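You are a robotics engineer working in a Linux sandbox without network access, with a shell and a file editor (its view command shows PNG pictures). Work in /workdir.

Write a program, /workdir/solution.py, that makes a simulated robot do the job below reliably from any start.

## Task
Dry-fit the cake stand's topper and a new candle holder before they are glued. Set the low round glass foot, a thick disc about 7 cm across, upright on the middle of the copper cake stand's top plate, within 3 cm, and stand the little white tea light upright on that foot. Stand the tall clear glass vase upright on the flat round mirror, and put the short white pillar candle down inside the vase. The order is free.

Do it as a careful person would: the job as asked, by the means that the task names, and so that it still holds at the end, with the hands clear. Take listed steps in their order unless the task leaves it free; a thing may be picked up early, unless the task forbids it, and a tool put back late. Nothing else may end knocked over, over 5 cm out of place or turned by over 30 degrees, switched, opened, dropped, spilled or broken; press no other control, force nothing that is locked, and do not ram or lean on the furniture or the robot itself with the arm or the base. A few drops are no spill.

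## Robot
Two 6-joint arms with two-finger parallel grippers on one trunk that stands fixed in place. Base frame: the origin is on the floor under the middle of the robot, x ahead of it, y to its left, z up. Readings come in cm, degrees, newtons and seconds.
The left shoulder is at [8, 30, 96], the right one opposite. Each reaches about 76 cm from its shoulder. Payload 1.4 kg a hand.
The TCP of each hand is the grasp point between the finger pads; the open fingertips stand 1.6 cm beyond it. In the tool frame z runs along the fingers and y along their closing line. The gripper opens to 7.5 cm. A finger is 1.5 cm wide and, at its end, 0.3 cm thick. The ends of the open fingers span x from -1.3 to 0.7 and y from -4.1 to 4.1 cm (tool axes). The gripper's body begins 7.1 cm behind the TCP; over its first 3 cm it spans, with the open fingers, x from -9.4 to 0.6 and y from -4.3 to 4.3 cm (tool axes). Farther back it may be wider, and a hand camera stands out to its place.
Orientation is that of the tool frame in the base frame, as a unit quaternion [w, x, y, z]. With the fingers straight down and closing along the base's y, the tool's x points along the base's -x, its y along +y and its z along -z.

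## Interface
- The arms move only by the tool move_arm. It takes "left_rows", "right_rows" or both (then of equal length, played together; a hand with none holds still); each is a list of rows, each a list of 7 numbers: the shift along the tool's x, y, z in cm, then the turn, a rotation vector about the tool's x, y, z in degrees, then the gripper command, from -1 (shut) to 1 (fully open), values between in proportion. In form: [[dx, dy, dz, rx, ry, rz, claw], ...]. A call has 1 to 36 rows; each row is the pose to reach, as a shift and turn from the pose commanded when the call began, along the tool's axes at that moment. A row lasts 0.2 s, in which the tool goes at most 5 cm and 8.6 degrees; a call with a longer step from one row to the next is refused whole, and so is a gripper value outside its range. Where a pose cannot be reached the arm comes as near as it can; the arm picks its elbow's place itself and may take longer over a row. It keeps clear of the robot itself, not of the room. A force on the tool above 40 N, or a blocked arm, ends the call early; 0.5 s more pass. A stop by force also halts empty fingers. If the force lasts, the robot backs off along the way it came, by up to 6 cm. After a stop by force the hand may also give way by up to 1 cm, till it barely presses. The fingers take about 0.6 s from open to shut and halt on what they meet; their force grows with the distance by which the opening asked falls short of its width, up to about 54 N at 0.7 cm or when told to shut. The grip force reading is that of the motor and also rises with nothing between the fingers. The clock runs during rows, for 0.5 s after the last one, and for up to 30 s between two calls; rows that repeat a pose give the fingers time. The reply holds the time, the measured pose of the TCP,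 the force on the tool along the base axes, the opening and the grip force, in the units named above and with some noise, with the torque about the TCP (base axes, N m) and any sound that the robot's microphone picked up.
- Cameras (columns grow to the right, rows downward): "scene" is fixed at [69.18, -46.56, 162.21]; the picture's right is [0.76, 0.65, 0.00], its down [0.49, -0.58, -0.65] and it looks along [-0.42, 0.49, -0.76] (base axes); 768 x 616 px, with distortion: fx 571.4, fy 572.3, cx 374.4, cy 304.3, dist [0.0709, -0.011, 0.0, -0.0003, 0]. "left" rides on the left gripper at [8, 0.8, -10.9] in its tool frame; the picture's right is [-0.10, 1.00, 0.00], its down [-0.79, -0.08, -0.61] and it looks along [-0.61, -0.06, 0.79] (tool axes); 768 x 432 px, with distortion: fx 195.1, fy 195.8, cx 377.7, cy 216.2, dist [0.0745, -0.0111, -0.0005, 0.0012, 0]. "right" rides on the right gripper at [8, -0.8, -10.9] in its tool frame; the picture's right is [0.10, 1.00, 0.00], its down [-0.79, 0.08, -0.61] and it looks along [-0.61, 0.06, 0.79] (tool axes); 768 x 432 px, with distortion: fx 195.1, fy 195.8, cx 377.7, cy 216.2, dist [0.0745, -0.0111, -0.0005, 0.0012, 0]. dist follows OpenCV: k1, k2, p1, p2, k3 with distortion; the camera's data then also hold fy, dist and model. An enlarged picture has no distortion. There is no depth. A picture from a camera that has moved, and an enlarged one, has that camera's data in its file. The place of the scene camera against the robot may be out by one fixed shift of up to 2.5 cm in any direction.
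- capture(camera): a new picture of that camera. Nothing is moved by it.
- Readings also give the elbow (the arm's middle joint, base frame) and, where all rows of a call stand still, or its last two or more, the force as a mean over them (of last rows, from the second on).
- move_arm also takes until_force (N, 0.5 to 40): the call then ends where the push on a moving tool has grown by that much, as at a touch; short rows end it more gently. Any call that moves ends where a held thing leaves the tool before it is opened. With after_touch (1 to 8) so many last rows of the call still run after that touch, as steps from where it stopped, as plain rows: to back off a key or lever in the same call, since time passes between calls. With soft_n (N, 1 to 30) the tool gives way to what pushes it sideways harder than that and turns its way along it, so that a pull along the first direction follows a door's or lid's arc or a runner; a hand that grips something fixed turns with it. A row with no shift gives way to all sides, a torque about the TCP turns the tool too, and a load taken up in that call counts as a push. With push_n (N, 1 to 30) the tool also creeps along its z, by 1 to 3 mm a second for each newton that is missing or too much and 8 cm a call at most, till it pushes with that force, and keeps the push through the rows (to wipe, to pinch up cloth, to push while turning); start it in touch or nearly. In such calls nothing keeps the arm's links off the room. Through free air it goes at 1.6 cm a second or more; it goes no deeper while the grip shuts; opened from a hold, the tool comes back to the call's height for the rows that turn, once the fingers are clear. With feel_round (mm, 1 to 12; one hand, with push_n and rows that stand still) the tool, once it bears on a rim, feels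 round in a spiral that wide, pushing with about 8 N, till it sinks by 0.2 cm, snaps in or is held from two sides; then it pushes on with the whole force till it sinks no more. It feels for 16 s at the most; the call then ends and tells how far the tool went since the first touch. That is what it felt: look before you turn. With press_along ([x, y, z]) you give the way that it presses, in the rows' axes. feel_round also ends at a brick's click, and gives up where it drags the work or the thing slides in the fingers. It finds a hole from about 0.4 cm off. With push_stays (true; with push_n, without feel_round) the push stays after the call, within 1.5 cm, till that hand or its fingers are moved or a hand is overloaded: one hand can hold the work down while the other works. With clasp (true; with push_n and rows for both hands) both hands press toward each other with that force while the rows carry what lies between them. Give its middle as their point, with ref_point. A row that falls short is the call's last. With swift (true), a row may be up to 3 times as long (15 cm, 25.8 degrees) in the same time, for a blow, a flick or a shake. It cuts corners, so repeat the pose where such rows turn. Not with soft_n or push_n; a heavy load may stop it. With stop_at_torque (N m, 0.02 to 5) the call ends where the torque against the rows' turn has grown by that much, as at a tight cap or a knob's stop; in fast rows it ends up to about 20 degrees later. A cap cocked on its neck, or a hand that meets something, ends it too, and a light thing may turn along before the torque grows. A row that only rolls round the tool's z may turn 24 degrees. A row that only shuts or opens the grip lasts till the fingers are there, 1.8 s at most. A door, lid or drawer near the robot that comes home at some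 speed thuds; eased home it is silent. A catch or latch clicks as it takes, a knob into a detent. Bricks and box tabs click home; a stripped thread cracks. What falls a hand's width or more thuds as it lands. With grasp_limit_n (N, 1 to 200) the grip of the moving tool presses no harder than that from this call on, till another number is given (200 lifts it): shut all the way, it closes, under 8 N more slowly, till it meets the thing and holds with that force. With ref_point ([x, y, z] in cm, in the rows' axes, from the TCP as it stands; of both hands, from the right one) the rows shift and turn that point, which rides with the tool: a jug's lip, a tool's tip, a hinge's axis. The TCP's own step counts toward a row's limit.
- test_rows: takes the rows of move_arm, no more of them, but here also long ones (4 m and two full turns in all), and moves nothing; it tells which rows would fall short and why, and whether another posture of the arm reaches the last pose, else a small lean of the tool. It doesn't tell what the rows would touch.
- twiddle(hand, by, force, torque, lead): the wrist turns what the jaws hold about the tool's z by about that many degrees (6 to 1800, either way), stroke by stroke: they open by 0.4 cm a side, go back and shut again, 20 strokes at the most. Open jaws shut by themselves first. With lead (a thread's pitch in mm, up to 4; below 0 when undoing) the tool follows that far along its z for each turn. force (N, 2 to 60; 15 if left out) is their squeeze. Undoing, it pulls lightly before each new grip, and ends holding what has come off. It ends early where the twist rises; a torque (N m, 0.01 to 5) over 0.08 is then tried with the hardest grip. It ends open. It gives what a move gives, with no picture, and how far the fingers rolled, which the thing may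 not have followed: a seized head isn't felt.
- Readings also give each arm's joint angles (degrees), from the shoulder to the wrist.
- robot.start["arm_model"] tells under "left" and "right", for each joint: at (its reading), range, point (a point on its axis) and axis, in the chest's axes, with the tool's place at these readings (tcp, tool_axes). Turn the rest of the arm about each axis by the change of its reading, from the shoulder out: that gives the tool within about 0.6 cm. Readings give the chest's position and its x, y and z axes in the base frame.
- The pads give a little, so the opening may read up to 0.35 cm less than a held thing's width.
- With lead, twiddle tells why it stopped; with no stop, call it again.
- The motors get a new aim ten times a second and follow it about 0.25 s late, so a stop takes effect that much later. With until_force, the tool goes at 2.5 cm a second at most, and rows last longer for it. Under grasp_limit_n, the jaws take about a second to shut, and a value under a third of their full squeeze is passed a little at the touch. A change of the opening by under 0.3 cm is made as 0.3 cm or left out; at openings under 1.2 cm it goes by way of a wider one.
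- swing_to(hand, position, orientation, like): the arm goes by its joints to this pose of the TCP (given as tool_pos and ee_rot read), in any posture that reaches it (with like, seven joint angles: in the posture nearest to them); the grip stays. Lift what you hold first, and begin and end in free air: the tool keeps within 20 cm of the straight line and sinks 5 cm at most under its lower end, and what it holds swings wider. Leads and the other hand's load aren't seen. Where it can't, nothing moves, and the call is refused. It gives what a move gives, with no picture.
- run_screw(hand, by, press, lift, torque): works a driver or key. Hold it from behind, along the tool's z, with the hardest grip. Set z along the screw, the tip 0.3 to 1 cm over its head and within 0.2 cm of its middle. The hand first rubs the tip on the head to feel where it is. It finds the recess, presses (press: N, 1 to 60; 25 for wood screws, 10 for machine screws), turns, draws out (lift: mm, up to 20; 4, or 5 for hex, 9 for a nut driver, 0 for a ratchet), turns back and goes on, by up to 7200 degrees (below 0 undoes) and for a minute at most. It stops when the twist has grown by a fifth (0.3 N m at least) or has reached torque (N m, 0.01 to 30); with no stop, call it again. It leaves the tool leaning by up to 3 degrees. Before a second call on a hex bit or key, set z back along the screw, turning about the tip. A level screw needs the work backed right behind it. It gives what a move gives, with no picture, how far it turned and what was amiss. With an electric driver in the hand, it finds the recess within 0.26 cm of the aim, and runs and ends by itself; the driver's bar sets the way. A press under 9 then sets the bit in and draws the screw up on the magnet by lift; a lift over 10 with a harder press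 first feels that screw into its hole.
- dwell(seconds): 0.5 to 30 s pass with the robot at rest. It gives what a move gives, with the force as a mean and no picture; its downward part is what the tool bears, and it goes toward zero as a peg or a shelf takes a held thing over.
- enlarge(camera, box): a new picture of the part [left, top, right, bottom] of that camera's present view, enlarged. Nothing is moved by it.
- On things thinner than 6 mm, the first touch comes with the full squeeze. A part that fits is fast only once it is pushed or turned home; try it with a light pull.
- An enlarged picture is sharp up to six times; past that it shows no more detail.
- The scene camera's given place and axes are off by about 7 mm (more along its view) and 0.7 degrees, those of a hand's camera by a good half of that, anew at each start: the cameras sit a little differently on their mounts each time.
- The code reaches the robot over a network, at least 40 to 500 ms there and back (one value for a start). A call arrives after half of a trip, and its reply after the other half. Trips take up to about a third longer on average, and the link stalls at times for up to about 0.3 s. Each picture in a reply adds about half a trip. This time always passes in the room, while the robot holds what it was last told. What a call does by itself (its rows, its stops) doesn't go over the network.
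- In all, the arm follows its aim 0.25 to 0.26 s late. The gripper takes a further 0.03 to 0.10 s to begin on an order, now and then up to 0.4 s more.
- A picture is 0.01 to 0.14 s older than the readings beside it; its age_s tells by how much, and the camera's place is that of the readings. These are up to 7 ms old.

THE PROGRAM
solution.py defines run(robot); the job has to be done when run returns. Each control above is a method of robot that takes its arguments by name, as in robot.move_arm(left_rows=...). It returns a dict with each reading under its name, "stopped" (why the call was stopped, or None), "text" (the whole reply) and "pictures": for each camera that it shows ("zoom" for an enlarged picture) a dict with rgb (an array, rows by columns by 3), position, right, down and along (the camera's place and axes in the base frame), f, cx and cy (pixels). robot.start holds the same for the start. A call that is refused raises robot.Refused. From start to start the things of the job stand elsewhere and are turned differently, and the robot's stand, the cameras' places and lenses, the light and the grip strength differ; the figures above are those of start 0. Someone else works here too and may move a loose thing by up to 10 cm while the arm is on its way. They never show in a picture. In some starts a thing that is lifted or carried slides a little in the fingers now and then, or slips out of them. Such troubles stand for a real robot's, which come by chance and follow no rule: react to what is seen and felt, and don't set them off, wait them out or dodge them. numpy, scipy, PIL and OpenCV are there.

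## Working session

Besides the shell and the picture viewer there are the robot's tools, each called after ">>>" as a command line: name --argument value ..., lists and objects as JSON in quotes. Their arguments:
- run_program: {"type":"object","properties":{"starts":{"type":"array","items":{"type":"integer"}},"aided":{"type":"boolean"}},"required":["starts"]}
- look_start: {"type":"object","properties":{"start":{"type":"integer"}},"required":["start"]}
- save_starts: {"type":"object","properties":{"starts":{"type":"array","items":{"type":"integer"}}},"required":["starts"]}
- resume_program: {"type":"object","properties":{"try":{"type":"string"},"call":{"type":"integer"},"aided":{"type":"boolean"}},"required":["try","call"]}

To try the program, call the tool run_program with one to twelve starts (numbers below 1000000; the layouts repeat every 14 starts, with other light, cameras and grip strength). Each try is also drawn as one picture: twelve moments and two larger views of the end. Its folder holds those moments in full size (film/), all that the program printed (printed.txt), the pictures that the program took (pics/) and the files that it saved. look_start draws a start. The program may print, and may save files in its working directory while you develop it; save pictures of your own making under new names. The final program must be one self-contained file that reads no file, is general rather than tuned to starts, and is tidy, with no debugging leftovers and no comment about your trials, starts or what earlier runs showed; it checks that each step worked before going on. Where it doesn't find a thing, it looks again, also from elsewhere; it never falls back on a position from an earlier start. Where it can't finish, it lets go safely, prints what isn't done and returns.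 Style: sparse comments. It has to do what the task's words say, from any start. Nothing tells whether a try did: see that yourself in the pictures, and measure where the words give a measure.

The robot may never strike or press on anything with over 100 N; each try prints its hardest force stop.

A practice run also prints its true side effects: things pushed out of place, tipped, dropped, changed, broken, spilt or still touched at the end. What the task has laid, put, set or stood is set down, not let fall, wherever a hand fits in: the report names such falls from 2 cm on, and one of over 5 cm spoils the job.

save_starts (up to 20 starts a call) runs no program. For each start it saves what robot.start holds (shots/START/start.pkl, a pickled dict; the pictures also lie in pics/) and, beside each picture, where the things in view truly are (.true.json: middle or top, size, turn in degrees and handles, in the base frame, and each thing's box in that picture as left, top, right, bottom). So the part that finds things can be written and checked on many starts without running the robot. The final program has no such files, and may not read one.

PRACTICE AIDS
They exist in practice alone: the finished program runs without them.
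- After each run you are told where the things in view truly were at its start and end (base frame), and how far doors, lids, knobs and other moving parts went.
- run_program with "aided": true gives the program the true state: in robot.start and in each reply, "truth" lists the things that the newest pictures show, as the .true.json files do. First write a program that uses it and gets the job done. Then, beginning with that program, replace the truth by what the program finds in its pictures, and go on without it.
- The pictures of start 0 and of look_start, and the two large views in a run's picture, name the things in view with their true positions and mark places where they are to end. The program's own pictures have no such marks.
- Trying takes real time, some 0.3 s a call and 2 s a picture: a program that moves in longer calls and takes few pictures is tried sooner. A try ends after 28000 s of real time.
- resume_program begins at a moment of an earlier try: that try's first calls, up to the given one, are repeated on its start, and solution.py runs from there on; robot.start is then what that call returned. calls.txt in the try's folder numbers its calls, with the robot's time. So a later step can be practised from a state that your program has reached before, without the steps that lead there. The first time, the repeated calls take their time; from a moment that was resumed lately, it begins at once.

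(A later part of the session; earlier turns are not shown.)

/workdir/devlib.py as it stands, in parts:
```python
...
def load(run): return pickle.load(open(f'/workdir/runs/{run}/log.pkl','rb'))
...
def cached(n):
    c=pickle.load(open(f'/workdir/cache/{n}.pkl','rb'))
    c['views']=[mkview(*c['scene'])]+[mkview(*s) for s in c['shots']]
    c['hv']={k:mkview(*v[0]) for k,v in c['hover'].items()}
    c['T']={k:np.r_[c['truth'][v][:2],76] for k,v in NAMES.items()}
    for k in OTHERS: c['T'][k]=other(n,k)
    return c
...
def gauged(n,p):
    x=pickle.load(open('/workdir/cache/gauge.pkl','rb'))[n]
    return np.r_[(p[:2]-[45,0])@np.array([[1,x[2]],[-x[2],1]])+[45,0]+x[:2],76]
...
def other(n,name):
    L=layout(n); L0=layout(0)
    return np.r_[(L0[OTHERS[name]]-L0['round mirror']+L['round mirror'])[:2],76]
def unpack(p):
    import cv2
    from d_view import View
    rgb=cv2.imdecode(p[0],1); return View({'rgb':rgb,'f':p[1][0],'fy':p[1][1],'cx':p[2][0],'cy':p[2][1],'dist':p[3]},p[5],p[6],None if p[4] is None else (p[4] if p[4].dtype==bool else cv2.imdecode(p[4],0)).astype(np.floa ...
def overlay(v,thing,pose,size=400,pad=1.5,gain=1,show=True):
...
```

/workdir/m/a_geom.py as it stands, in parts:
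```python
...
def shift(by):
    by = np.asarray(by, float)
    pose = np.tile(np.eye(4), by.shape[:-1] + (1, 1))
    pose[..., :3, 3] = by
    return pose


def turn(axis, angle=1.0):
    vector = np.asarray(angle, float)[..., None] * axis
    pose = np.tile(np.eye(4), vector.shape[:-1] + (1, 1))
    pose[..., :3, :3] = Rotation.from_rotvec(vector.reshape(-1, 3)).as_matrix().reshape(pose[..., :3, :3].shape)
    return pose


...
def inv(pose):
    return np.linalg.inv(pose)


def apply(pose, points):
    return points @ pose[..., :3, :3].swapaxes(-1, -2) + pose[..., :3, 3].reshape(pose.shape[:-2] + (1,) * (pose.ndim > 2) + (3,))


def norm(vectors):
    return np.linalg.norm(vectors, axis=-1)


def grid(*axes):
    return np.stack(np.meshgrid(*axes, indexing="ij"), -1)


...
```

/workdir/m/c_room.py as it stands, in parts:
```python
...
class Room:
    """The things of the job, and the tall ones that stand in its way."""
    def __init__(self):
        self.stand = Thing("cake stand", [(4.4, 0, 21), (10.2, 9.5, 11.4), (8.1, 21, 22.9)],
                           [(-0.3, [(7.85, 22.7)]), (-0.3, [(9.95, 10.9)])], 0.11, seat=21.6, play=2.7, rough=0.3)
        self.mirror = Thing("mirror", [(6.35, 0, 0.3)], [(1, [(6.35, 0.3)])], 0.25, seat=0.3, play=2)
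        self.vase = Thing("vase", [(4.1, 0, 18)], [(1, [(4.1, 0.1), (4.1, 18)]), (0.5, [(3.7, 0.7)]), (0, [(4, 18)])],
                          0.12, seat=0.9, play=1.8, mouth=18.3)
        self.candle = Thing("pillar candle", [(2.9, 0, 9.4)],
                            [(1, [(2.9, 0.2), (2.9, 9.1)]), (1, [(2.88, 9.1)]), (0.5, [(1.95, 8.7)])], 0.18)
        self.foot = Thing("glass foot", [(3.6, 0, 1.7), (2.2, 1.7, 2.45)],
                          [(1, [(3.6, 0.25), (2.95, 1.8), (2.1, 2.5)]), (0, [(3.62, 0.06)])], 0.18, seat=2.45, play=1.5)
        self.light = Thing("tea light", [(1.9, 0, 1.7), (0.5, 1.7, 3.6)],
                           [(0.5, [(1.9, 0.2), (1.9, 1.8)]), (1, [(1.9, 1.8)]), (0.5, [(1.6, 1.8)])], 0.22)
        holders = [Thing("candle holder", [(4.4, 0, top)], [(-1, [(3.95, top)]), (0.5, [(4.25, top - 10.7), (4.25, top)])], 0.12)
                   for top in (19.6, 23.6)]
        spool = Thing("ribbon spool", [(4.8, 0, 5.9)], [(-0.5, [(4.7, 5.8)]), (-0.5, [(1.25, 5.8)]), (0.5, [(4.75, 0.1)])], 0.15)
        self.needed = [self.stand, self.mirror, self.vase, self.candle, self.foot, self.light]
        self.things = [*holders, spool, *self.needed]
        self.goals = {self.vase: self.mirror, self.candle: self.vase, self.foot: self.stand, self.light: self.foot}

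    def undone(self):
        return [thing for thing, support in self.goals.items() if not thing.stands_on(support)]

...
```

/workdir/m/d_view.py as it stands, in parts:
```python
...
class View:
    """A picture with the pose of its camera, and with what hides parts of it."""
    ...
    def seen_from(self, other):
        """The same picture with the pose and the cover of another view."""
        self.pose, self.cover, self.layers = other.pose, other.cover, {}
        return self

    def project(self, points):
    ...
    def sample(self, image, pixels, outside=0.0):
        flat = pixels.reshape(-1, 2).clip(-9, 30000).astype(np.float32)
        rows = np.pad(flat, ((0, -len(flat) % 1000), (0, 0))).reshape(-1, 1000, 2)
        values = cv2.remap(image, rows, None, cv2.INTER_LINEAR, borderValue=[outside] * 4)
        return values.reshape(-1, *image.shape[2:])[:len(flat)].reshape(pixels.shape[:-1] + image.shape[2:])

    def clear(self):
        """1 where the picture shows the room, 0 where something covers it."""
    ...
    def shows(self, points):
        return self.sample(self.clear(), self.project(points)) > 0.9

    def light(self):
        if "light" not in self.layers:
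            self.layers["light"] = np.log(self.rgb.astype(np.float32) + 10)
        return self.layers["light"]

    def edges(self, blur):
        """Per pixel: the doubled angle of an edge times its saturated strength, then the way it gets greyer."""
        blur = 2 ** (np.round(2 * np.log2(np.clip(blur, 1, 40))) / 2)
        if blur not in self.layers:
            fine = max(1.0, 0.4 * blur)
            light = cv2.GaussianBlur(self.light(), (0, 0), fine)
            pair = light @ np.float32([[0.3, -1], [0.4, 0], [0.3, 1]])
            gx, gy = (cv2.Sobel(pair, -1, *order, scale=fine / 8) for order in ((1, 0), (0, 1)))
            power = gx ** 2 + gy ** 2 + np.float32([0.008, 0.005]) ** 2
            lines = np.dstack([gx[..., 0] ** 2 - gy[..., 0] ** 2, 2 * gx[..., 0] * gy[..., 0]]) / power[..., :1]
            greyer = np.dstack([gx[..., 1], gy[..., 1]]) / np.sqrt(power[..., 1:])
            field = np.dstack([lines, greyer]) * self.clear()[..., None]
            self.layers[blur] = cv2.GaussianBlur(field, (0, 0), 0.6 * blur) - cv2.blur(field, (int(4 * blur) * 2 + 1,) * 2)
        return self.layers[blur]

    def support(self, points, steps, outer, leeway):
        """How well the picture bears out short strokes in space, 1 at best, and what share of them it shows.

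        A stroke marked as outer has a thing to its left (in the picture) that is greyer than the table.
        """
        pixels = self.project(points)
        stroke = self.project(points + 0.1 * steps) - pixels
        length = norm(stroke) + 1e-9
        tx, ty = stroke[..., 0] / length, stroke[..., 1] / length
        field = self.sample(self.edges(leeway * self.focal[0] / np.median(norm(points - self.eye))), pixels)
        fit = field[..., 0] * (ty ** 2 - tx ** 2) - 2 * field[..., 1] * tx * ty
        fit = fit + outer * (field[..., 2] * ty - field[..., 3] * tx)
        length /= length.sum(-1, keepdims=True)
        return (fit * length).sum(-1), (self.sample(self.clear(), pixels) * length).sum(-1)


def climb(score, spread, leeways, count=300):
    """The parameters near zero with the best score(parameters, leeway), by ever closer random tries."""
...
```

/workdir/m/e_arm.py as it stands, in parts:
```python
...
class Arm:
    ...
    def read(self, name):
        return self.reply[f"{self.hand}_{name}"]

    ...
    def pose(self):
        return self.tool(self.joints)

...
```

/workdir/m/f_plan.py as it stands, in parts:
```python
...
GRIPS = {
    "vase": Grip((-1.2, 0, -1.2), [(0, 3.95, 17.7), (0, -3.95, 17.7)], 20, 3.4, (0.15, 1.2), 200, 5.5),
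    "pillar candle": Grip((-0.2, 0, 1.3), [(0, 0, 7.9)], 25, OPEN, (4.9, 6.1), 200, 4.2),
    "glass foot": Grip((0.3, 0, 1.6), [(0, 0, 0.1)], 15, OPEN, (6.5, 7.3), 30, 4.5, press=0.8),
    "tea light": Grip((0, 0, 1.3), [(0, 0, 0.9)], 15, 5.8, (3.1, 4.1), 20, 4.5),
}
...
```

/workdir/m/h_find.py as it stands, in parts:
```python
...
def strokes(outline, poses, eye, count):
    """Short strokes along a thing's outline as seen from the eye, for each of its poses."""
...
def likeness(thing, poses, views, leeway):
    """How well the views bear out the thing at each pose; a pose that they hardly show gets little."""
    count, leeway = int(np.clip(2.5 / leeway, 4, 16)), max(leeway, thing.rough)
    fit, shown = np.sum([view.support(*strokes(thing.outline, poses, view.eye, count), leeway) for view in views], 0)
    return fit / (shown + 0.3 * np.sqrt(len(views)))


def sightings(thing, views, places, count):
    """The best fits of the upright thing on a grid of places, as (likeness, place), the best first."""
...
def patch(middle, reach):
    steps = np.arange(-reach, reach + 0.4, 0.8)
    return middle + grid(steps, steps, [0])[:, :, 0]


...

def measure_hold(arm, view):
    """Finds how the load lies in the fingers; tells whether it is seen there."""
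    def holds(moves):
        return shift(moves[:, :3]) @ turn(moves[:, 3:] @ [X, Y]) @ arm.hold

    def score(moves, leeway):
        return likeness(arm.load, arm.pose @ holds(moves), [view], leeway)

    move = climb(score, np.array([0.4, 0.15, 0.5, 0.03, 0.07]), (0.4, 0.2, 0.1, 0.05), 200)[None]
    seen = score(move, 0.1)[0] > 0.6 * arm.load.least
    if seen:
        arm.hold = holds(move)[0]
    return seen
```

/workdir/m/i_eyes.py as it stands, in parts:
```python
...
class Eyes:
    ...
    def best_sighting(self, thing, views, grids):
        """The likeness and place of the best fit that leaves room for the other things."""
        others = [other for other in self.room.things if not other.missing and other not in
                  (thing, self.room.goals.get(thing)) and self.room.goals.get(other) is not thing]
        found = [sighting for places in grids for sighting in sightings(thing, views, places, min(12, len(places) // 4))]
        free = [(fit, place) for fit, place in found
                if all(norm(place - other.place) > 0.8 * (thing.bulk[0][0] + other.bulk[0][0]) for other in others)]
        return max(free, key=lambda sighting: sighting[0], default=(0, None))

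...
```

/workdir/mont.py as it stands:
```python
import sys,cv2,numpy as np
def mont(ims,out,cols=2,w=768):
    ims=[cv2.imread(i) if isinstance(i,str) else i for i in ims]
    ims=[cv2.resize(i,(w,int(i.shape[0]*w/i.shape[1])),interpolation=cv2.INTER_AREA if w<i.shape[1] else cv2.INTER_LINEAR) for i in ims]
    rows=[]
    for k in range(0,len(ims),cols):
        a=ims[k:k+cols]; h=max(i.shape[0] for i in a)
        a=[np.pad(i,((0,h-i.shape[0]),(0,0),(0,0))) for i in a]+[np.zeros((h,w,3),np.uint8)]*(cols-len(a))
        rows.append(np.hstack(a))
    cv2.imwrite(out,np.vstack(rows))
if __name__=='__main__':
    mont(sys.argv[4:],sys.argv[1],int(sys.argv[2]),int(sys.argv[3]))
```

```bash
cd /workdir && cat > tr.sh <<'E'
#!/bin/bash
# tr.sh run from to
awk -v a=${2:-0} -v b=${3:-9999} '{n=substr($1,2)+0; if(n>=a&&n<=b) print}' /workdir/runs/$1/trace.txt | sed -E 's/ each \[[^]]*\]//; s/ F \[.*//; s/  +/ /g' | grep -v -E "${4:-route|n 5 views}" | cut -c1-165
E
chmod +x tr.sh; ./tr.sh 022_start11 281 400 "route|n 5 v|tie|settle"; echo; ./tr.sh 022_start2 83 200 "route|n 5 v|tie|settle"
```

```text
[281] glide err [0.15 0.09 0.36] z 87.9
[284] glide err [-0.14 0.02 -0.5 ] z 84.9
[287] fingers (0, 200) 5.38 59.1 moved [ 0.03 -0.02 -0. ] 
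[288] glide err [-0.62 -0.31 -0.82] z 87.7
[291] hold pillar candle True [-0.45 0.03 0.88 -0.27 -2.09 0. ] 0.41 at [56.21 -1.3 78.39] tilt 1.8 true [55.7 -2.2 78.9] 0 w 5.38
[294] hold pillar candle True [-0.54 0.12 0.08 0.81 4.09 -0. ] 0.45 at [ 38.69 -10.7 96.92] tilt 4.2 true [ 37.8 -10.9 97.5] 3 w 5.37
[301] sight vase n 7 views 2 fit 0.23 [ 38.97 -10.57 76.3 ] true [ 38.8 -10.6 76.3] 0
[301] close vase True [-0.05 -0.05 -0. ] 0.16
[302] glide err [-0.37 -0.05 -0.39] z 105.0
[305] glide err [0.24 0.02 0.4 ] z 100.6
[306] glide err [0.38 0.18 0.34] z 94.8
[307] fingers (6.199999999999999,) 5.57 0.0 moved [0.01 0.05 0.01] THUD
[308] fingers (4.8,) 4.87 0.0 moved [0.29 0.14 0.13] 
[309] glide err [ 0.19 0.02 -0.27] z 99.3
[310] fingers (7.5,) 7.47 0.1 moved [-0.03 -0.03 0.05] 
[314] sight pillar candle n 7 views 2 fit 0.00 None each true [ 38.3 -10.9 77.2] 0
[314] MOVE none None
[316] fingers (7.5,) 7.47 0.1 moved [ 0.01 -0. 0.01] 
[342] fingers (7.5,) 7.49 0.1 moved [-0.21 -0.17 -0.13] 
[372] sight cake stand n 7 views 9 fit 0.21 [34.99 16.58 76. ] true [34.8 16.8 76. ] None
[372] sight mirror n 7 views 9 fit 0.00 None each true [ 38.9 -10.6 76. ] None
[372] sight mirror n 75 views 9 fit 0.17 [70.4 -5.47 76. ] true [ 38.9 -10.6 76. ] None
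[372] sight vase n 7 views 9 fit 0.24 [ 39.05 -10.62 76.3 ] true [ 38.8 -10.6 76.3] 0
[372] sight pillar candle n 7 views 9 fit 0.22 [ 38.42 -10.9 77.2 ] true [ 38.3 -10.9 77.2] 0
[372] sight glass foot n 7 views 9 fit 0.37 [34.89 16.64 97.6 ] true [34.8 16.8 97.68] 0
[372] sight tea light n 75 views 9 fit 0.17 [74.33 -5.36 76. ] true [29.7 17.5 97.7] 88

[92] sight glass foot n 7 views 2 fit 0.46 [55.16 6.09 76. ] true [54.5 6.9 75.98] 0
[92] close glass foot True [-0. -0. -0.] 0.31
[93] glide err [-0. 0.01 0.06] z 81.0
[94] glide err [ 0.04 -0.06 0.66] z 76.9
[95] fingers (0, 30) 7.07 25.6 moved [ 0.03 -0.01 -0.02] 
[96] glide err [-0.4 0.1 -0.94] z 80.6
[99] hold glass foot True [-0.19 -0.06 0.47 -0.28 -1.4 0. ] 0.40 at [55.71 5.99 79. ] tilt 1.7 true [54.7 6.6 79.18] 0 w 7.07
[102] hold glass foot True [-0.06 -0.1 0.23 -2.32 5.08 0. ] 0.27 at [ 39.21 19.49 101.71] tilt 5.4 true [ 37.9 19.3 102.58] 5 w 6.85
[111] sight cake stand n 7 views 2 fit 0.13 [39.55 19.54 76. ] true [38.5 20.3 76. ] None
[111] close cake stand True [ 0. 0.07 -0. ] 0.10
[112] glide err [-0.28 0.1 0.27] z 102.6
[114] glide err [ 0.08 0.05 -0.03] z 99.9
[115] glide err [-0.21 0.09 -0.04] z 99.4
[116] fingers (7.5,) 7.5 0.1 moved [ 0.1 -0.06 0.01] 
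[117] glide err [-0.1 0.03 -0.26] z 103.9
[118] fingers (7.5,) 7.5 0.0 moved [ 0.01 -0. 0. ] 
[122] sight glass foot n 7 views 2 fit 0.26 [39.27 19.57 97.6 ] true [38.3 20.4 97.68] 0
[122] MOVE tea light left cost 0.1 pitch 20 head -60
[123] fingers (5.8,) 5.8 0.1 moved [-0. -0.02 0.01] 
[133] sight tea light n 7 views 2 fit 0.39 [29.99 -4.29 76. ] true [29.1 -3.8 76. ] 0
[133] close tea light True [-0.03 0.02 -0. ] 0.34
[134] glide err [ 0. -0.11 0.23] z 81.4
[136] glide err [-0.09 0.08 -0.16] z 78.1
[137] fingers (0, 20) 3.65 16.2 moved [-0.06 0.14 -0.23] 
[138] glide err [-0.11 0.23 -0.55] z 80.7
[141] hold tea light True [-0.37 -0.05 0.17 -0.94 -0.58 0. ] 0.33 at [30.16 -4.46 78.76] tilt 1.3 true [29.4 -3.7 79. ] 0 w 3.64
[144] hold tea light True [-0.57 0.06 0.82 1.8 1.18 0. ] 0.31 at [ 39.84 19.34 102.49] tilt 2.0 true [ 37.5 20.2 103.8] 2 w 3.64
[153] sight glass foot n 7 views 2 fit 0.23 [39.28 19.59 97.6 ] true [38.3 20.4 97.68] 0
[153] close glass foot True [0. 0. 0.] -0.04
[154] glide err [-0.09 -0. 0.31] z 104.2
[156] glide err [-0.05 0.04 -0.06] z 102.8
[157] glide err [-0.06 -0.01 0.02] z 102.3
[158] fingers (5.8,) 5.84 0.0 moved [ 0. 0.01 -0. ] 
[159] glide err [ 0.05 -0.02 -0.13] z 106.8
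[160] fingers (7.5,) 7.5 0.0 moved [-0. -0.01 -0.01] 
[164] sight tea light n 7 views 2 fit 0.30 [ 39.12 19.87 100.05] true [ 38.2 20.7 100.1] 0
[164] MOVE vase right cost 0.0 pitch 20 head -0
[166] fingers (3.4,) 3.44 0.1 moved [0.13 0.02 0.4 ] 
[176] sight vase n 7 views 2 fit 0.18 [ 47.72 -23.96 76. ] true [ 47.2 -23.5 76. ] 0
[176] close vase True [ 0.02 0.01 -0. ] 0.14
[177] glide err [-0.01 0.06 -0.03] z 96.5
[178] glide err [0.07 0. 0.06] z 92.2
[179] fingers (0, 200) 0.55 57.3 moved [ 0.02 -0.25 -0.12] 
[180] glide err [-0.75 -0.17 -0.84] z 95.1
[183] hold vase True [-0.01 0.05 0.02 0.36 0.98 0. ] 0.14 at [ 47.25 -24.7 78.45] tilt 2.3 true [ 47. -24.1 77.2] 1 w 0.48
[186] hold vase True [-0.22 -0.03 -0.78 0.57 0.36 -0. ] 0.17 at [42.91 -8.3 79.47] tilt 1.4 true [42.3 -8. 77.3] 1 w 0.48
[195] sight mirror n 7 views 2 fit 0.74 [43.1 -7.62 76. ] true [42.4 -7.1 76. ] None
[195] close mirror True [-0.01 0.12 -0. ] 0.37
[196] glide err [-0.11 -0.6 0.53] z 93.3
[200] glide err [ 0.32 -0.1 1.7 ] z 91.9
```

```bash
cd /workdir && cat > t3.py <<'E'
from devlib import *
from i_eyes import *
from mont import mont
room=Room(); by={t.name:t for t in room.things}; ims=[]
log,notes=load(sys.argv[1])
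for i,t,k in notes:
    if t=='hold':
        v=unpack(k['view']); th=by[k['thing']]; im=overlay(v,th,k['tool']@k['before'],380,0.5,1.3); cv2.putText(im,str(i),(5,20),0,.6,(255,0,0),2); ims.append(im)
mont(ims[:12],'v/a.png',4,380)
E
python3 t3.py 022_start11
```

```text
(no output)
```

View /workdir/v/a.png

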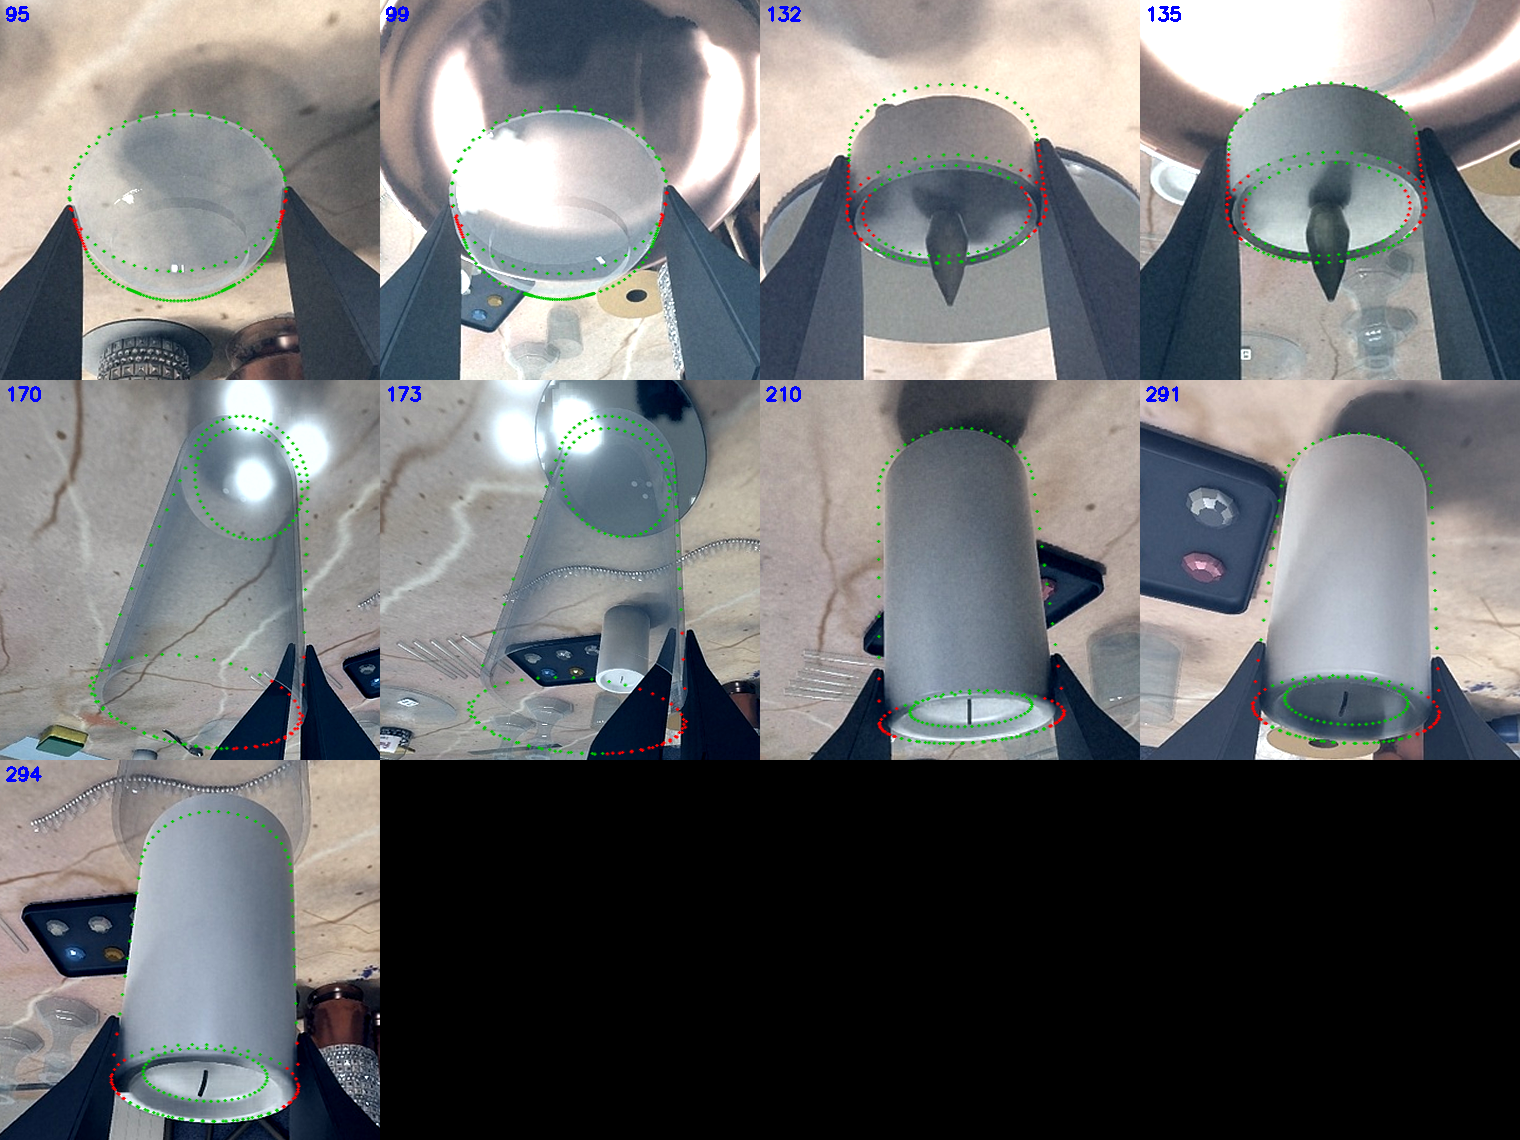

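```bash
cd /workdir && python3 - <<'E'
from devlib import *
for i in (0,5,9):
  seen=set()
  for f in glob.glob(f'shots/{i}/pics/*.true.json'):
    j=json.load(open(f)); j=j if isinstance(j,list) else j.get('things',j)
    for x in j:
        if x['name'] in ('tea light','glass foot','glass vase','short pillar candle','round mirror',"glass foot's top") and x['name'] not in seen: seen.add(x['name']); print(i,{k:v for k,v in x.items() if k in ('name','size','foot_top_z')})
E
./tr.sh 022_start2 196 300 "route|n 5 v|tie|sight" | head -50
```

```text
0 {'name': 'glass foot', 'size': [7.2, 7.2, 2.4], 'foot_top_z': [76.0, 78.5]}
0 {'name': 'tea light', 'size': [3.8, 3.8, 3.6], 'foot_top_z': [76.0, 79.6]}
0 {'name': "glass foot's top", 'size': [4.0, 4.0]}
0 {'name': 'glass vase', 'size': [8.2, 8.2, 18.0], 'foot_top_z': [76.0, 94.0]}
0 {'name': 'round mirror', 'size': [8.4, 8.4]}
0 {'name': 'short pillar candle', 'size': [5.8, 5.8, 9.4], 'foot_top_z': [76.0, 85.4]}
5 {'name': 'glass foot', 'size': [7.2, 7.2, 2.4], 'foot_top_z': [76.0, 78.5]}
5 {'name': 'tea light', 'size': [3.8, 3.8, 3.6], 'foot_top_z': [76.0, 79.6]}
5 {'name': "glass foot's top", 'size': [4.0, 4.0]}
5 {'name': 'glass vase', 'size': [8.2, 8.2, 18.0], 'foot_top_z': [76.0, 94.0]}
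5 {'name': 'round mirror', 'size': [8.4, 8.4]}
5 {'name': 'short pillar candle', 'size': [5.8, 5.8, 9.4], 'foot_top_z': [76.0, 85.4]}
9 {'name': 'glass foot', 'size': [7.2, 7.2, 2.4], 'foot_top_z': [76.0, 78.5]}
9 {'name': 'tea light', 'size': [3.8, 3.8, 3.6], 'foot_top_z': [76.0, 79.6]}
9 {'name': "glass foot's top", 'size': [4.0, 4.0]}
9 {'name': 'glass vase', 'size': [8.2, 8.2, 18.0], 'foot_top_z': [76.0, 94.0]}
9 {'name': 'round mirror', 'size': [8.4, 8.4]}
9 {'name': 'short pillar candle', 'size': [5.8, 5.8, 9.4], 'foot_top_z': [76.0, 85.4]}
[196] glide err [-0.11 -0.6 0.53] z 93.3
[199] settle err [ 0.26 -0.18 0.38] rot 1.1
[200] glide err [ 0.32 -0.1 1.7 ] z 91.9
[201] glide err [ 0.6 0.5 -0.76] z 94.5
[201] TROUBLE the vase does not go down | None
[203] glide err [ 0.3 0.93 -1.79] z 95.7
[205] settle err [-0.05 0.02 0.1 ] rot 0.3
[206] glide err [-0.08 0.06 1.66] z 91.6
[207] glide err [-0.05 -0.03 0.13] z 96.9
[207] TROUBLE the vase does not go down | None
[208] glide err [-0.07 0. 0.28] z 95.7
[210] settle err [0.01 0.04 0.02] rot 0.3
[211] glide err [-0.08 -0.11 1.62] z 91.6
[212] glide err [-0.02 0.03 -0.28] z 96.9
[212] TROUBLE the vase does not go down | None
[213] glide err [0.03 0.04 0.16] z 95.7
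[213] settle err [0.03 0.04 0.16] rot 0.3
[214] glide err [-0.13 0.02 1.62] z 91.6
[215] glide err [-0.03 0.04 -0.12] z 96.9
[215] TROUBLE the vase does not go down | None
[216] glide err [0.08 0.01 0.06] z 95.7
[216] settle err [0.08 0.01 0.06] rot 0.3
[217] glide err [-0.05 0.09 1.62] z 91.6
[218] glide err [-0.01 0.06 -0.23] z 96.9
[218] TROUBLE the vase does not go down | None
[219] glide err [ 0. 0.05 -0.38] z 95.7
[221] settle err [0.06 0.02 0.15] rot 0.1
[222] glide err [0.16 0.04 1.67] z 91.6
[223] glide err [0.14 0.02 0.19] z 96.9
[223] TROUBLE the vase does not go down | None
[224] glide err [ 0.16 -0.05 0.33] z 95.7
[225] settle err [ 0.1 -0.01 0.2 ] rot 0.5
[226] glide err [-0.05 0.04 1.64] z 91.6
[227] glide err [-0.06 0.12 0.17] z 96.9
[227] TROUBLE the vase does not go down | None
[228] glide err [0.03 0.09 0.23] z 95.7
[229] settle err [-0.03 0.04 0.06] rot 0.2
[230] glide err [-0.11 0.07 1.6 ] z 91.6
[231] glide err [-0.12 -0.06 -0.11] z 96.9
[231] TROUBLE the vase does not go down | None
[233] fingers (7.5,) 7.5 0.0 moved [0.1 0.13 0.48] THUD
[260] fingers (7.5,) 7.5 0.0 moved [0.04 0.18 0.11] 
```

```bash
cd /workdir && cat > t2.py <<'E'
from devlib import *
from i_eyes import *
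from scipy.optimize import minimize
room=Room(); key=sys.argv[1]; th=getattr(room,key); data=[]
for n in (0,2,4,7,11,13):
    c=cached(n); P=gauged(n,c['T'][key]); vs=[v for v in c['views']+[c['hv'][k] for k in c['hv'] if k==key][:0] if v.shows(P+[0,0,th.height/2])]
    P=sightings(th,vs,patch(P,1.6),1)[0][1]
    for v in vs:
        v.layers={}
    vs=[v for v in vs if v.focal[0]/norm(v.eye-P)>7]
    # crop
    out=[]
    for v in vs:
        px=v.project(P+grid([-1,1],[-1,1],[0,1]).reshape(-1,3)*[th.radius+3,th.radius+3,th.height+1]); lo=px.min(0).clip(0).astype(int); hi=px.max(0).astype(int)
        out.append(View({'rgb':v.rgb[lo[1]:hi[1],lo[0]:hi[0]].copy(),'f':v.focal[0],'cx':v.centre[0]-lo[0],'cy':v.centre[1]-lo[1]},v.pose))
    data.append((P,out))
def sc(outline):
    # each view may shift a little
    M=grid([-.12,0,.12],[-.12,0,.12],[0]).reshape(-1,3)
    return np.mean([v.support(*strokes(outline,shift(P+M),v.eye,16),0.06)[0].max() for P,vs in data for v in vs])
def scan(title,f,rs,zs):
    print(title,rs)
    for z in zs: print('%5.2f'%z,np.array([sc(f(r,z)) for r in rs]))
A=np.arange
if key=='candle':
    scan('side r/bottom',lambda r,z:[(1,[(r,z),(r,9.1)])],A(2.55,3.01,.1),[0,.15,.3])
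    scan('side r/top',lambda r,z:[(1,[(r,.15),(r,z)])],A(2.55,3.01,.1),[8.8,9,9.2,9.4])
    scan('rim',lambda r,z:[(0,[(r,z)])],A(1.75,3.01,.1),A(8.2,9.5,.2))
if key=='light':
    scan('side r/bottom',lambda r,z:[(.5,[(r,z),(r,1.8)])],A(1.7,2.01,.05),[0,.1,.2,.3])
    scan('side r/top',lambda r,z:[(.5,[(r,.15),(r,z)])],A(1.7,2.01,.05),[1.5,1.6,1.7,1.8,1.9])
    scan('rim',lambda r,z:[(0,[(r,z)])],A(1.4,2.01,.1),A(1.4,2,.1))
if key=='vase':
    scan('side r/bottom',lambda r,z:[(1,[(r,z),(r,18)])],A(3.8,4.31,.1),[0,.15,.3])
    scan('taper',lambda r,z:[(1,[(z,.1),(r,18)])],A(3.8,4.31,.1),A(3.8,4.31,.1))
    scan('rim',lambda r,z:[(0,[(r,z)])],A(3.5,4.31,.1),A(17.6,18.3,.2))
    scan('floor',lambda r,z:[(0,[(r,z)])],A(3.4,4.31,.1),A(0,1.5,.2))
E
(python3 t2.py candle > o1; python3 t2.py light >> o1) & python3 t2.py vase > o2; wait; cat o1 o2
```

```text
side r/bottom [2.55 2.65 2.75 2.85 2.95]
 0.00 [0.18 0.29 0.39 0.42 0.33]
 0.15 [0.16 0.29 0.38 0.42 0.34]
 0.30 [0.14 0.27 0.37 0.41 0.35]
side r/top [2.55 2.65 2.75 2.85 2.95]
 8.80 [0.06 0.14 0.25 0.35 0.36]
 9.00 [0.11 0.24 0.36 0.42 0.37]
 9.20 [0.2  0.31 0.39 0.41 0.31]
 9.40 [0.23 0.3  0.35 0.34 0.22]
rim [1.75 1.85 1.95 2.05 2.15 2.25 2.35 2.45 2.55 2.65 2.75 2.85 2.95]
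 8.20 [ 0.06  0.09  0.11  0.14  0.14  0.14  0.1   0.05  0.02  0.01 -0.    0.01  0.03]
 8.40 [0.07 0.12 0.16 0.18 0.17 0.16 0.12 0.05 0.05 0.05 0.03 0.03 0.03]
 8.60 [0.1  0.13 0.15 0.14 0.12 0.1  0.08 0.09 0.12 0.14 0.12 0.11 0.08]
 8.80 [ 0.1   0.1   0.06  0.   -0.    0.05  0.1   0.11  0.15  0.16  0.17  0.24  0.22]
 9.00 [ 0.06 -0.   -0.03 -0.01  0.04  0.07  0.1   0.09  0.12  0.13  0.22  0.29  0.27]
 9.20 [0.   0.02 0.03 0.04 0.05 0.07 0.07 0.06 0.1  0.14 0.22 0.28 0.24]
 9.40 [0.04 0.04 0.05 0.05 0.07 0.08 0.1  0.1  0.1  0.1  0.12 0.15 0.11]
side r/bottom [1.7  1.75 1.8  1.85 1.9  1.95 2.  ]
 0.00 [0.18 0.16 0.17 0.19 0.17 0.13 0.12]
 0.10 [0.2  0.16 0.16 0.2  0.17 0.13 0.12]
 0.20 [0.21 0.16 0.15 0.22 0.17 0.13 0.12]
 0.30 [0.22 0.18 0.14 0.23 0.2  0.12 0.12]
side r/top [1.7  1.75 1.8  1.85 1.9  1.95 2.  ]
 1.50 [0.19 0.2  0.15 0.17 0.22 0.16 0.12]
 1.60 [0.21 0.19 0.14 0.19 0.22 0.14 0.12]
 1.70 [0.22 0.17 0.14 0.21 0.19 0.13 0.12]
 1.80 [0.21 0.16 0.16 0.21 0.17 0.13 0.12]
 1.90 [0.2  0.15 0.18 0.2  0.17 0.13 0.11]
rim [1.4 1.5 1.6 1.7 1.8 1.9 2. ]
 1.40 [0.04 0.05 0.17 0.16 0.16 0.14 0.07]
 1.50 [0.03 0.06 0.18 0.18 0.16 0.15 0.07]
 1.60 [0.01 0.06 0.19 0.18 0.16 0.16 0.07]
 1.70 [0.02 0.07 0.2  0.19 0.16 0.17 0.08]
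 1.80 [0.04 0.08 0.19 0.18 0.15 0.16 0.09]
 1.90 [0.06 0.09 0.19 0.16 0.14 0.15 0.1 ]
 2.00 [0.06 0.1  0.17 0.14 0.13 0.14 0.1 ]
side r/bottom [3.8 3.9 4.  4.1 4.2 4.3]
 0.00 [0.21 0.27 0.32 0.33 0.23 0.13]
 0.15 [0.18 0.26 0.32 0.34 0.25 0.14]
 0.30 [0.15 0.23 0.31 0.34 0.25 0.16]
taper [3.8 3.9 4.  4.1 4.2 4.3]
 3.80 [0.19 0.21 0.24 0.24 0.22 0.18]
 3.90 [0.22 0.26 0.3  0.29 0.26 0.21]
 4.00 [0.24 0.28 0.32 0.34 0.29 0.22]
 4.10 [0.24 0.26 0.32 0.34 0.28 0.2 ]
 4.20 [0.21 0.24 0.28 0.29 0.24 0.18]
 4.30 [0.17 0.19 0.22 0.21 0.18 0.13]
rim [3.5 3.6 3.7 3.8 3.9 4.  4.1 4.2 4.3]
17.60 [0.04 0.04 0.04 0.05 0.04 0.04 0.05 0.05 0.04]
17.80 [0.04 0.05 0.06 0.08 0.07 0.06 0.06 0.05 0.04]
18.00 [0.03 0.04 0.06 0.08 0.09 0.1  0.09 0.07 0.05]
18.20 [0.03 0.04 0.06 0.07 0.07 0.07 0.07 0.05 0.04]
floor [3.4 3.5 3.6 3.7 3.8 3.9 4.  4.1 4.2 4.3]
 0.00 [-0.    0.03  0.07  0.1   0.14  0.16  0.18  0.18  0.13  0.08]
 0.20 [0.06 0.05 0.07 0.1  0.13 0.16 0.17 0.15 0.11 0.06]
 0.40 [0.11 0.11 0.09 0.09 0.11 0.11 0.1  0.09 0.07 0.05]
 0.60 [0.12 0.12 0.09 0.07 0.05 0.03 0.04 0.06 0.05 0.03]
 0.80 [0.1  0.09 0.07 0.04 0.04 0.03 0.04 0.04 0.04 0.03]
 1.00 [0.05 0.03 0.02 0.03 0.04 0.05 0.06 0.05 0.05 0.04]
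 1.20 [0.02 0.03 0.02 0.02 0.03 0.03 0.05 0.06 0.06 0.06]
 1.40 [0.03 0.04 0.03 0.02 0.02 0.02 0.03 0.05 0.06 0.06]
```

```bash
cd /workdir && python3 - <<'E'
s=open('m/c_room.py').read()
s=s.replace("[(1, [(4.1, 0.1), (4.1, 18)]), (0.5, [(3.7, 0.7)]), (0, [(4, 18)])]","[(1, [(4.05, 0.1), (4.05, 18)]), (0, [(4, 0.1)]), (0, [(3.95, 18)])]")
s=s.replace("[(1, [(2.9, 0.2), (2.9, 9.1)]), (1, [(2.88, 9.1)]), (0.5, [(1.95, 8.7)])]","[(1, [(2.8, 0.1), (2.8, 9.1)]), (1, [(2.82, 9.1)]), (0.5, [(2.05, 8.45)])]")
s=s.replace("[(0.5, [(1.9, 0.2), (1.9, 1.8)]), (1, [(1.9, 1.8)]), (0.5, [(1.6, 1.8)])]","[(0.5, [(1.85, 0.15), (1.85, 1.7)]), (1, [(1.85, 1.7)]), (0.5, [(1.62, 1.7)])]")
s=s.replace("0.12, seat=0.9,","0.12, seat=1.1,")
s=s.replace("""    def undone(self):""","""        self.stacks = [(self.stand, self.foot, self.light), (self.mirror, self.vase, self.candle)]

    def stack_of(self, thing):
        return next((stack for stack in self.stacks if thing in stack), (thing,))

    def undone(self):""").replace("""self.light: self.foot}

        self.stacks""","""self.light: self.foot}
        self.stacks""")
open('m/c_room.py','w').write(s)

s=open('m/d_view.py').read()
a=s.index("    def light(self):"); b=s.index("    def support(self")
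s=s[:a]+'''    def light(self):
        return np.log(self.rgb.astype(np.float32) + 10)

    def edges(self, blur, pixels):
        """At each pixel: the doubled angle of an edge times its saturated strength, then the way it gets greyer."""
        blur = 2 ** (np.round(2 * np.log2(np.clip(blur, 1, 40))) / 2)
        size = tuple(self.size // max(1, int(blur / 2.5)))
        scale = size / self.size
        if blur not in self.layers:
            wide, fine = blur * scale[0], max(1.0, 0.4 * blur * scale[0])
            pair = self.light() @ np.float32([[0.3, -1], [0.4, 0], [0.3, 1]])
            pair = cv2.GaussianBlur(cv2.resize(pair, size, interpolation=cv2.INTER_AREA), (0, 0), fine)
            gx, gy = (cv2.Sobel(pair, -1, *order, scale=fine / 8) for order in ((1, 0), (0, 1)))
            power = gx ** 2 + gy ** 2 + np.float32([0.008, 0.005]) ** 2
            lines = np.dstack([gx[..., 0] ** 2 - gy[..., 0] ** 2, 2 * gx[..., 0] * gy[..., 0]]) / power[..., :1]
            greyer = np.dstack([gx[..., 1], gy[..., 1]]) / np.sqrt(power[..., 1:])
            field = np.dstack([lines, greyer]) * cv2.resize(self.clear(), size)[..., None]
            field = cv2.GaussianBlur(field, (0, 0), 0.6 * wide) - cv2.blur(field, (int(4 * wide) * 2 + 1,) * 2)
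            self.layers[blur] = (100 * field + 128.5).clip(0, 255).astype(np.uint8)
        return (self.sample(self.layers[blur], (pixels + 0.5) * scale - 0.5, 128) - np.float32(128)) / 100

'''+s[b:]
s=s.replace("field = self.sample(self.edges(leeway * self.focal[0] / np.median(norm(points - self.eye))), pixels)","field = self.edges(leeway * self.focal[0] / np.median(norm(points - self.eye)), pixels)")
open('m/d_view.py','w').write(s)

s=open('m/h_find.py').read()
a=s.index("def measure_hold")
s=s[:a]+'''def measure_hold(arm, views):
    """Finds how the load has slid and turned in the fingers."""
    tool = arm.pose
    pinch, side = apply(tool, np.array(GRIPS[arm.load.name].on_tool)), tool[:3, 1]
    axes = np.array([np.cross(side, Z), side, Z])

    def poses(moves):
        return shift(pinch + moves[:, :3] @ axes) @ turn(moves[:, 3:] @ axes[:2]) @ shift(-pinch) @ tool @ arm.hold

    def score(moves, leeway):
        return likeness(arm.load, poses(moves), views, leeway)

    move = climb(score, np.array([0.25, 0.2, 0.6, 0.03, 0.07]), (0.4, 0.2, 0.1), 200)[None]
    if score(move, 0.15)[0] > 0.6 * arm.load.least:
        arm.hold = inv(tool) @ poses(move)[0]
'''
open('m/h_find.py','w').write(s)
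s=open('m/i_eyes.py').read()
a=s.index("        others = [other"); b=s.index("        found = [sighting")
s=s[:a]+"        others = [other for other in self.room.things if not other.missing and other not in self.room.stack_of(thing)]\n"+s[b:]
open('m/i_eyes.py','w').write(s)
E
cat > t3.py <<'E'
from devlib import *
from i_eyes import *
from mont import mont
room=Room(); by={t.name:t for t in room.things}; ims=[]
class A: pass
for run,off in (('022_start11',[.15,-.05,0]),('022_start2',[.85,-.7,0])):
  log,notes=load(run); prior=None
  for j,(i,t,k) in enumerate(notes):
    if t!='hold': continue
    nxt=notes[j+1]
    if nxt[1]=='hold' or nxt[0]-i>12: prior=k['before']; continue
    th=by[k['thing']]; v=unpack(k['view']); c,sc=[unpack(x) for x in nxt[2]['views']]
    a=A(); a.pose=c.pose@inv(v.pose)@k['tool']; a.load=th; v.seen_from(c); T=k['truth'][0]+off; out=[]
    for vs in ([],[v],[v,sc]):
        a.hold=prior
        if vs: measure_hold(a,vs)
        P=a.pose@a.hold; out+=[P[:3,3]-T,'%.0f'%np.degrees(np.arccos(min(1,P[2,2])))]
    print(i,th.name,*out,'true tilt',k['truth'][1],np.array([likeness(th,P[None],[x],.15)[0] for x in (v,sc)]))
    ims+=[overlay(v,th,P,300,0.5,1.3),overlay(sc,th,P,300,1.5,1.3)]
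mont(ims,'v/a.png',6,300)
E
python3 t3.py
```

```text
99 glass foot [-0.17  0.04  0.09] 4 [-0.27  0.03 -0.67] 13 [-0.14  0.   -0.19] 5 true tilt 4 [0.36 0.41]
135 tea light [ 0.01 -0.02 -0.28] 1 [ 0.29 -0.19 -0.39] 3 [-0.13  0.01 -0.09] 4 true tilt 1 [0.37 0.31]
173 vase [-0.27  0.73 -0.17] 3 [ 0.05  0.08 -0.14] 1 [ 0.03  0.03 -0.07] 1 true tilt 0 [0.2  0.25]
294 pillar candle [-0.16 -0.12  0.02] 2 [-0.11 -0.04 -0.12] 5 [-0.26 -0.09 -0.01] 4 true tilt 3 [0.33 0.4 ]
102 glass foot [-0.15  0.41  0.07] 1 [ 0.05  0.28 -0.54] 7 [-0.5   0.18 -0.17] 10 true tilt 5 [0.09 0.35]
144 tea light [-0.27  0.07 -0.4 ] 2 [ 0.15 -0.07 -0.38] 4 [-0.2  -0.17 -0.2 ] 1 true tilt 2 [0.35 0.23]
186 vase [-0.14  0.19  1.29] 1 [-0.17  0.18  0.71] 1 [-0.01  0.34  0.05] 1 true tilt 1 [0.32 0.16]
```

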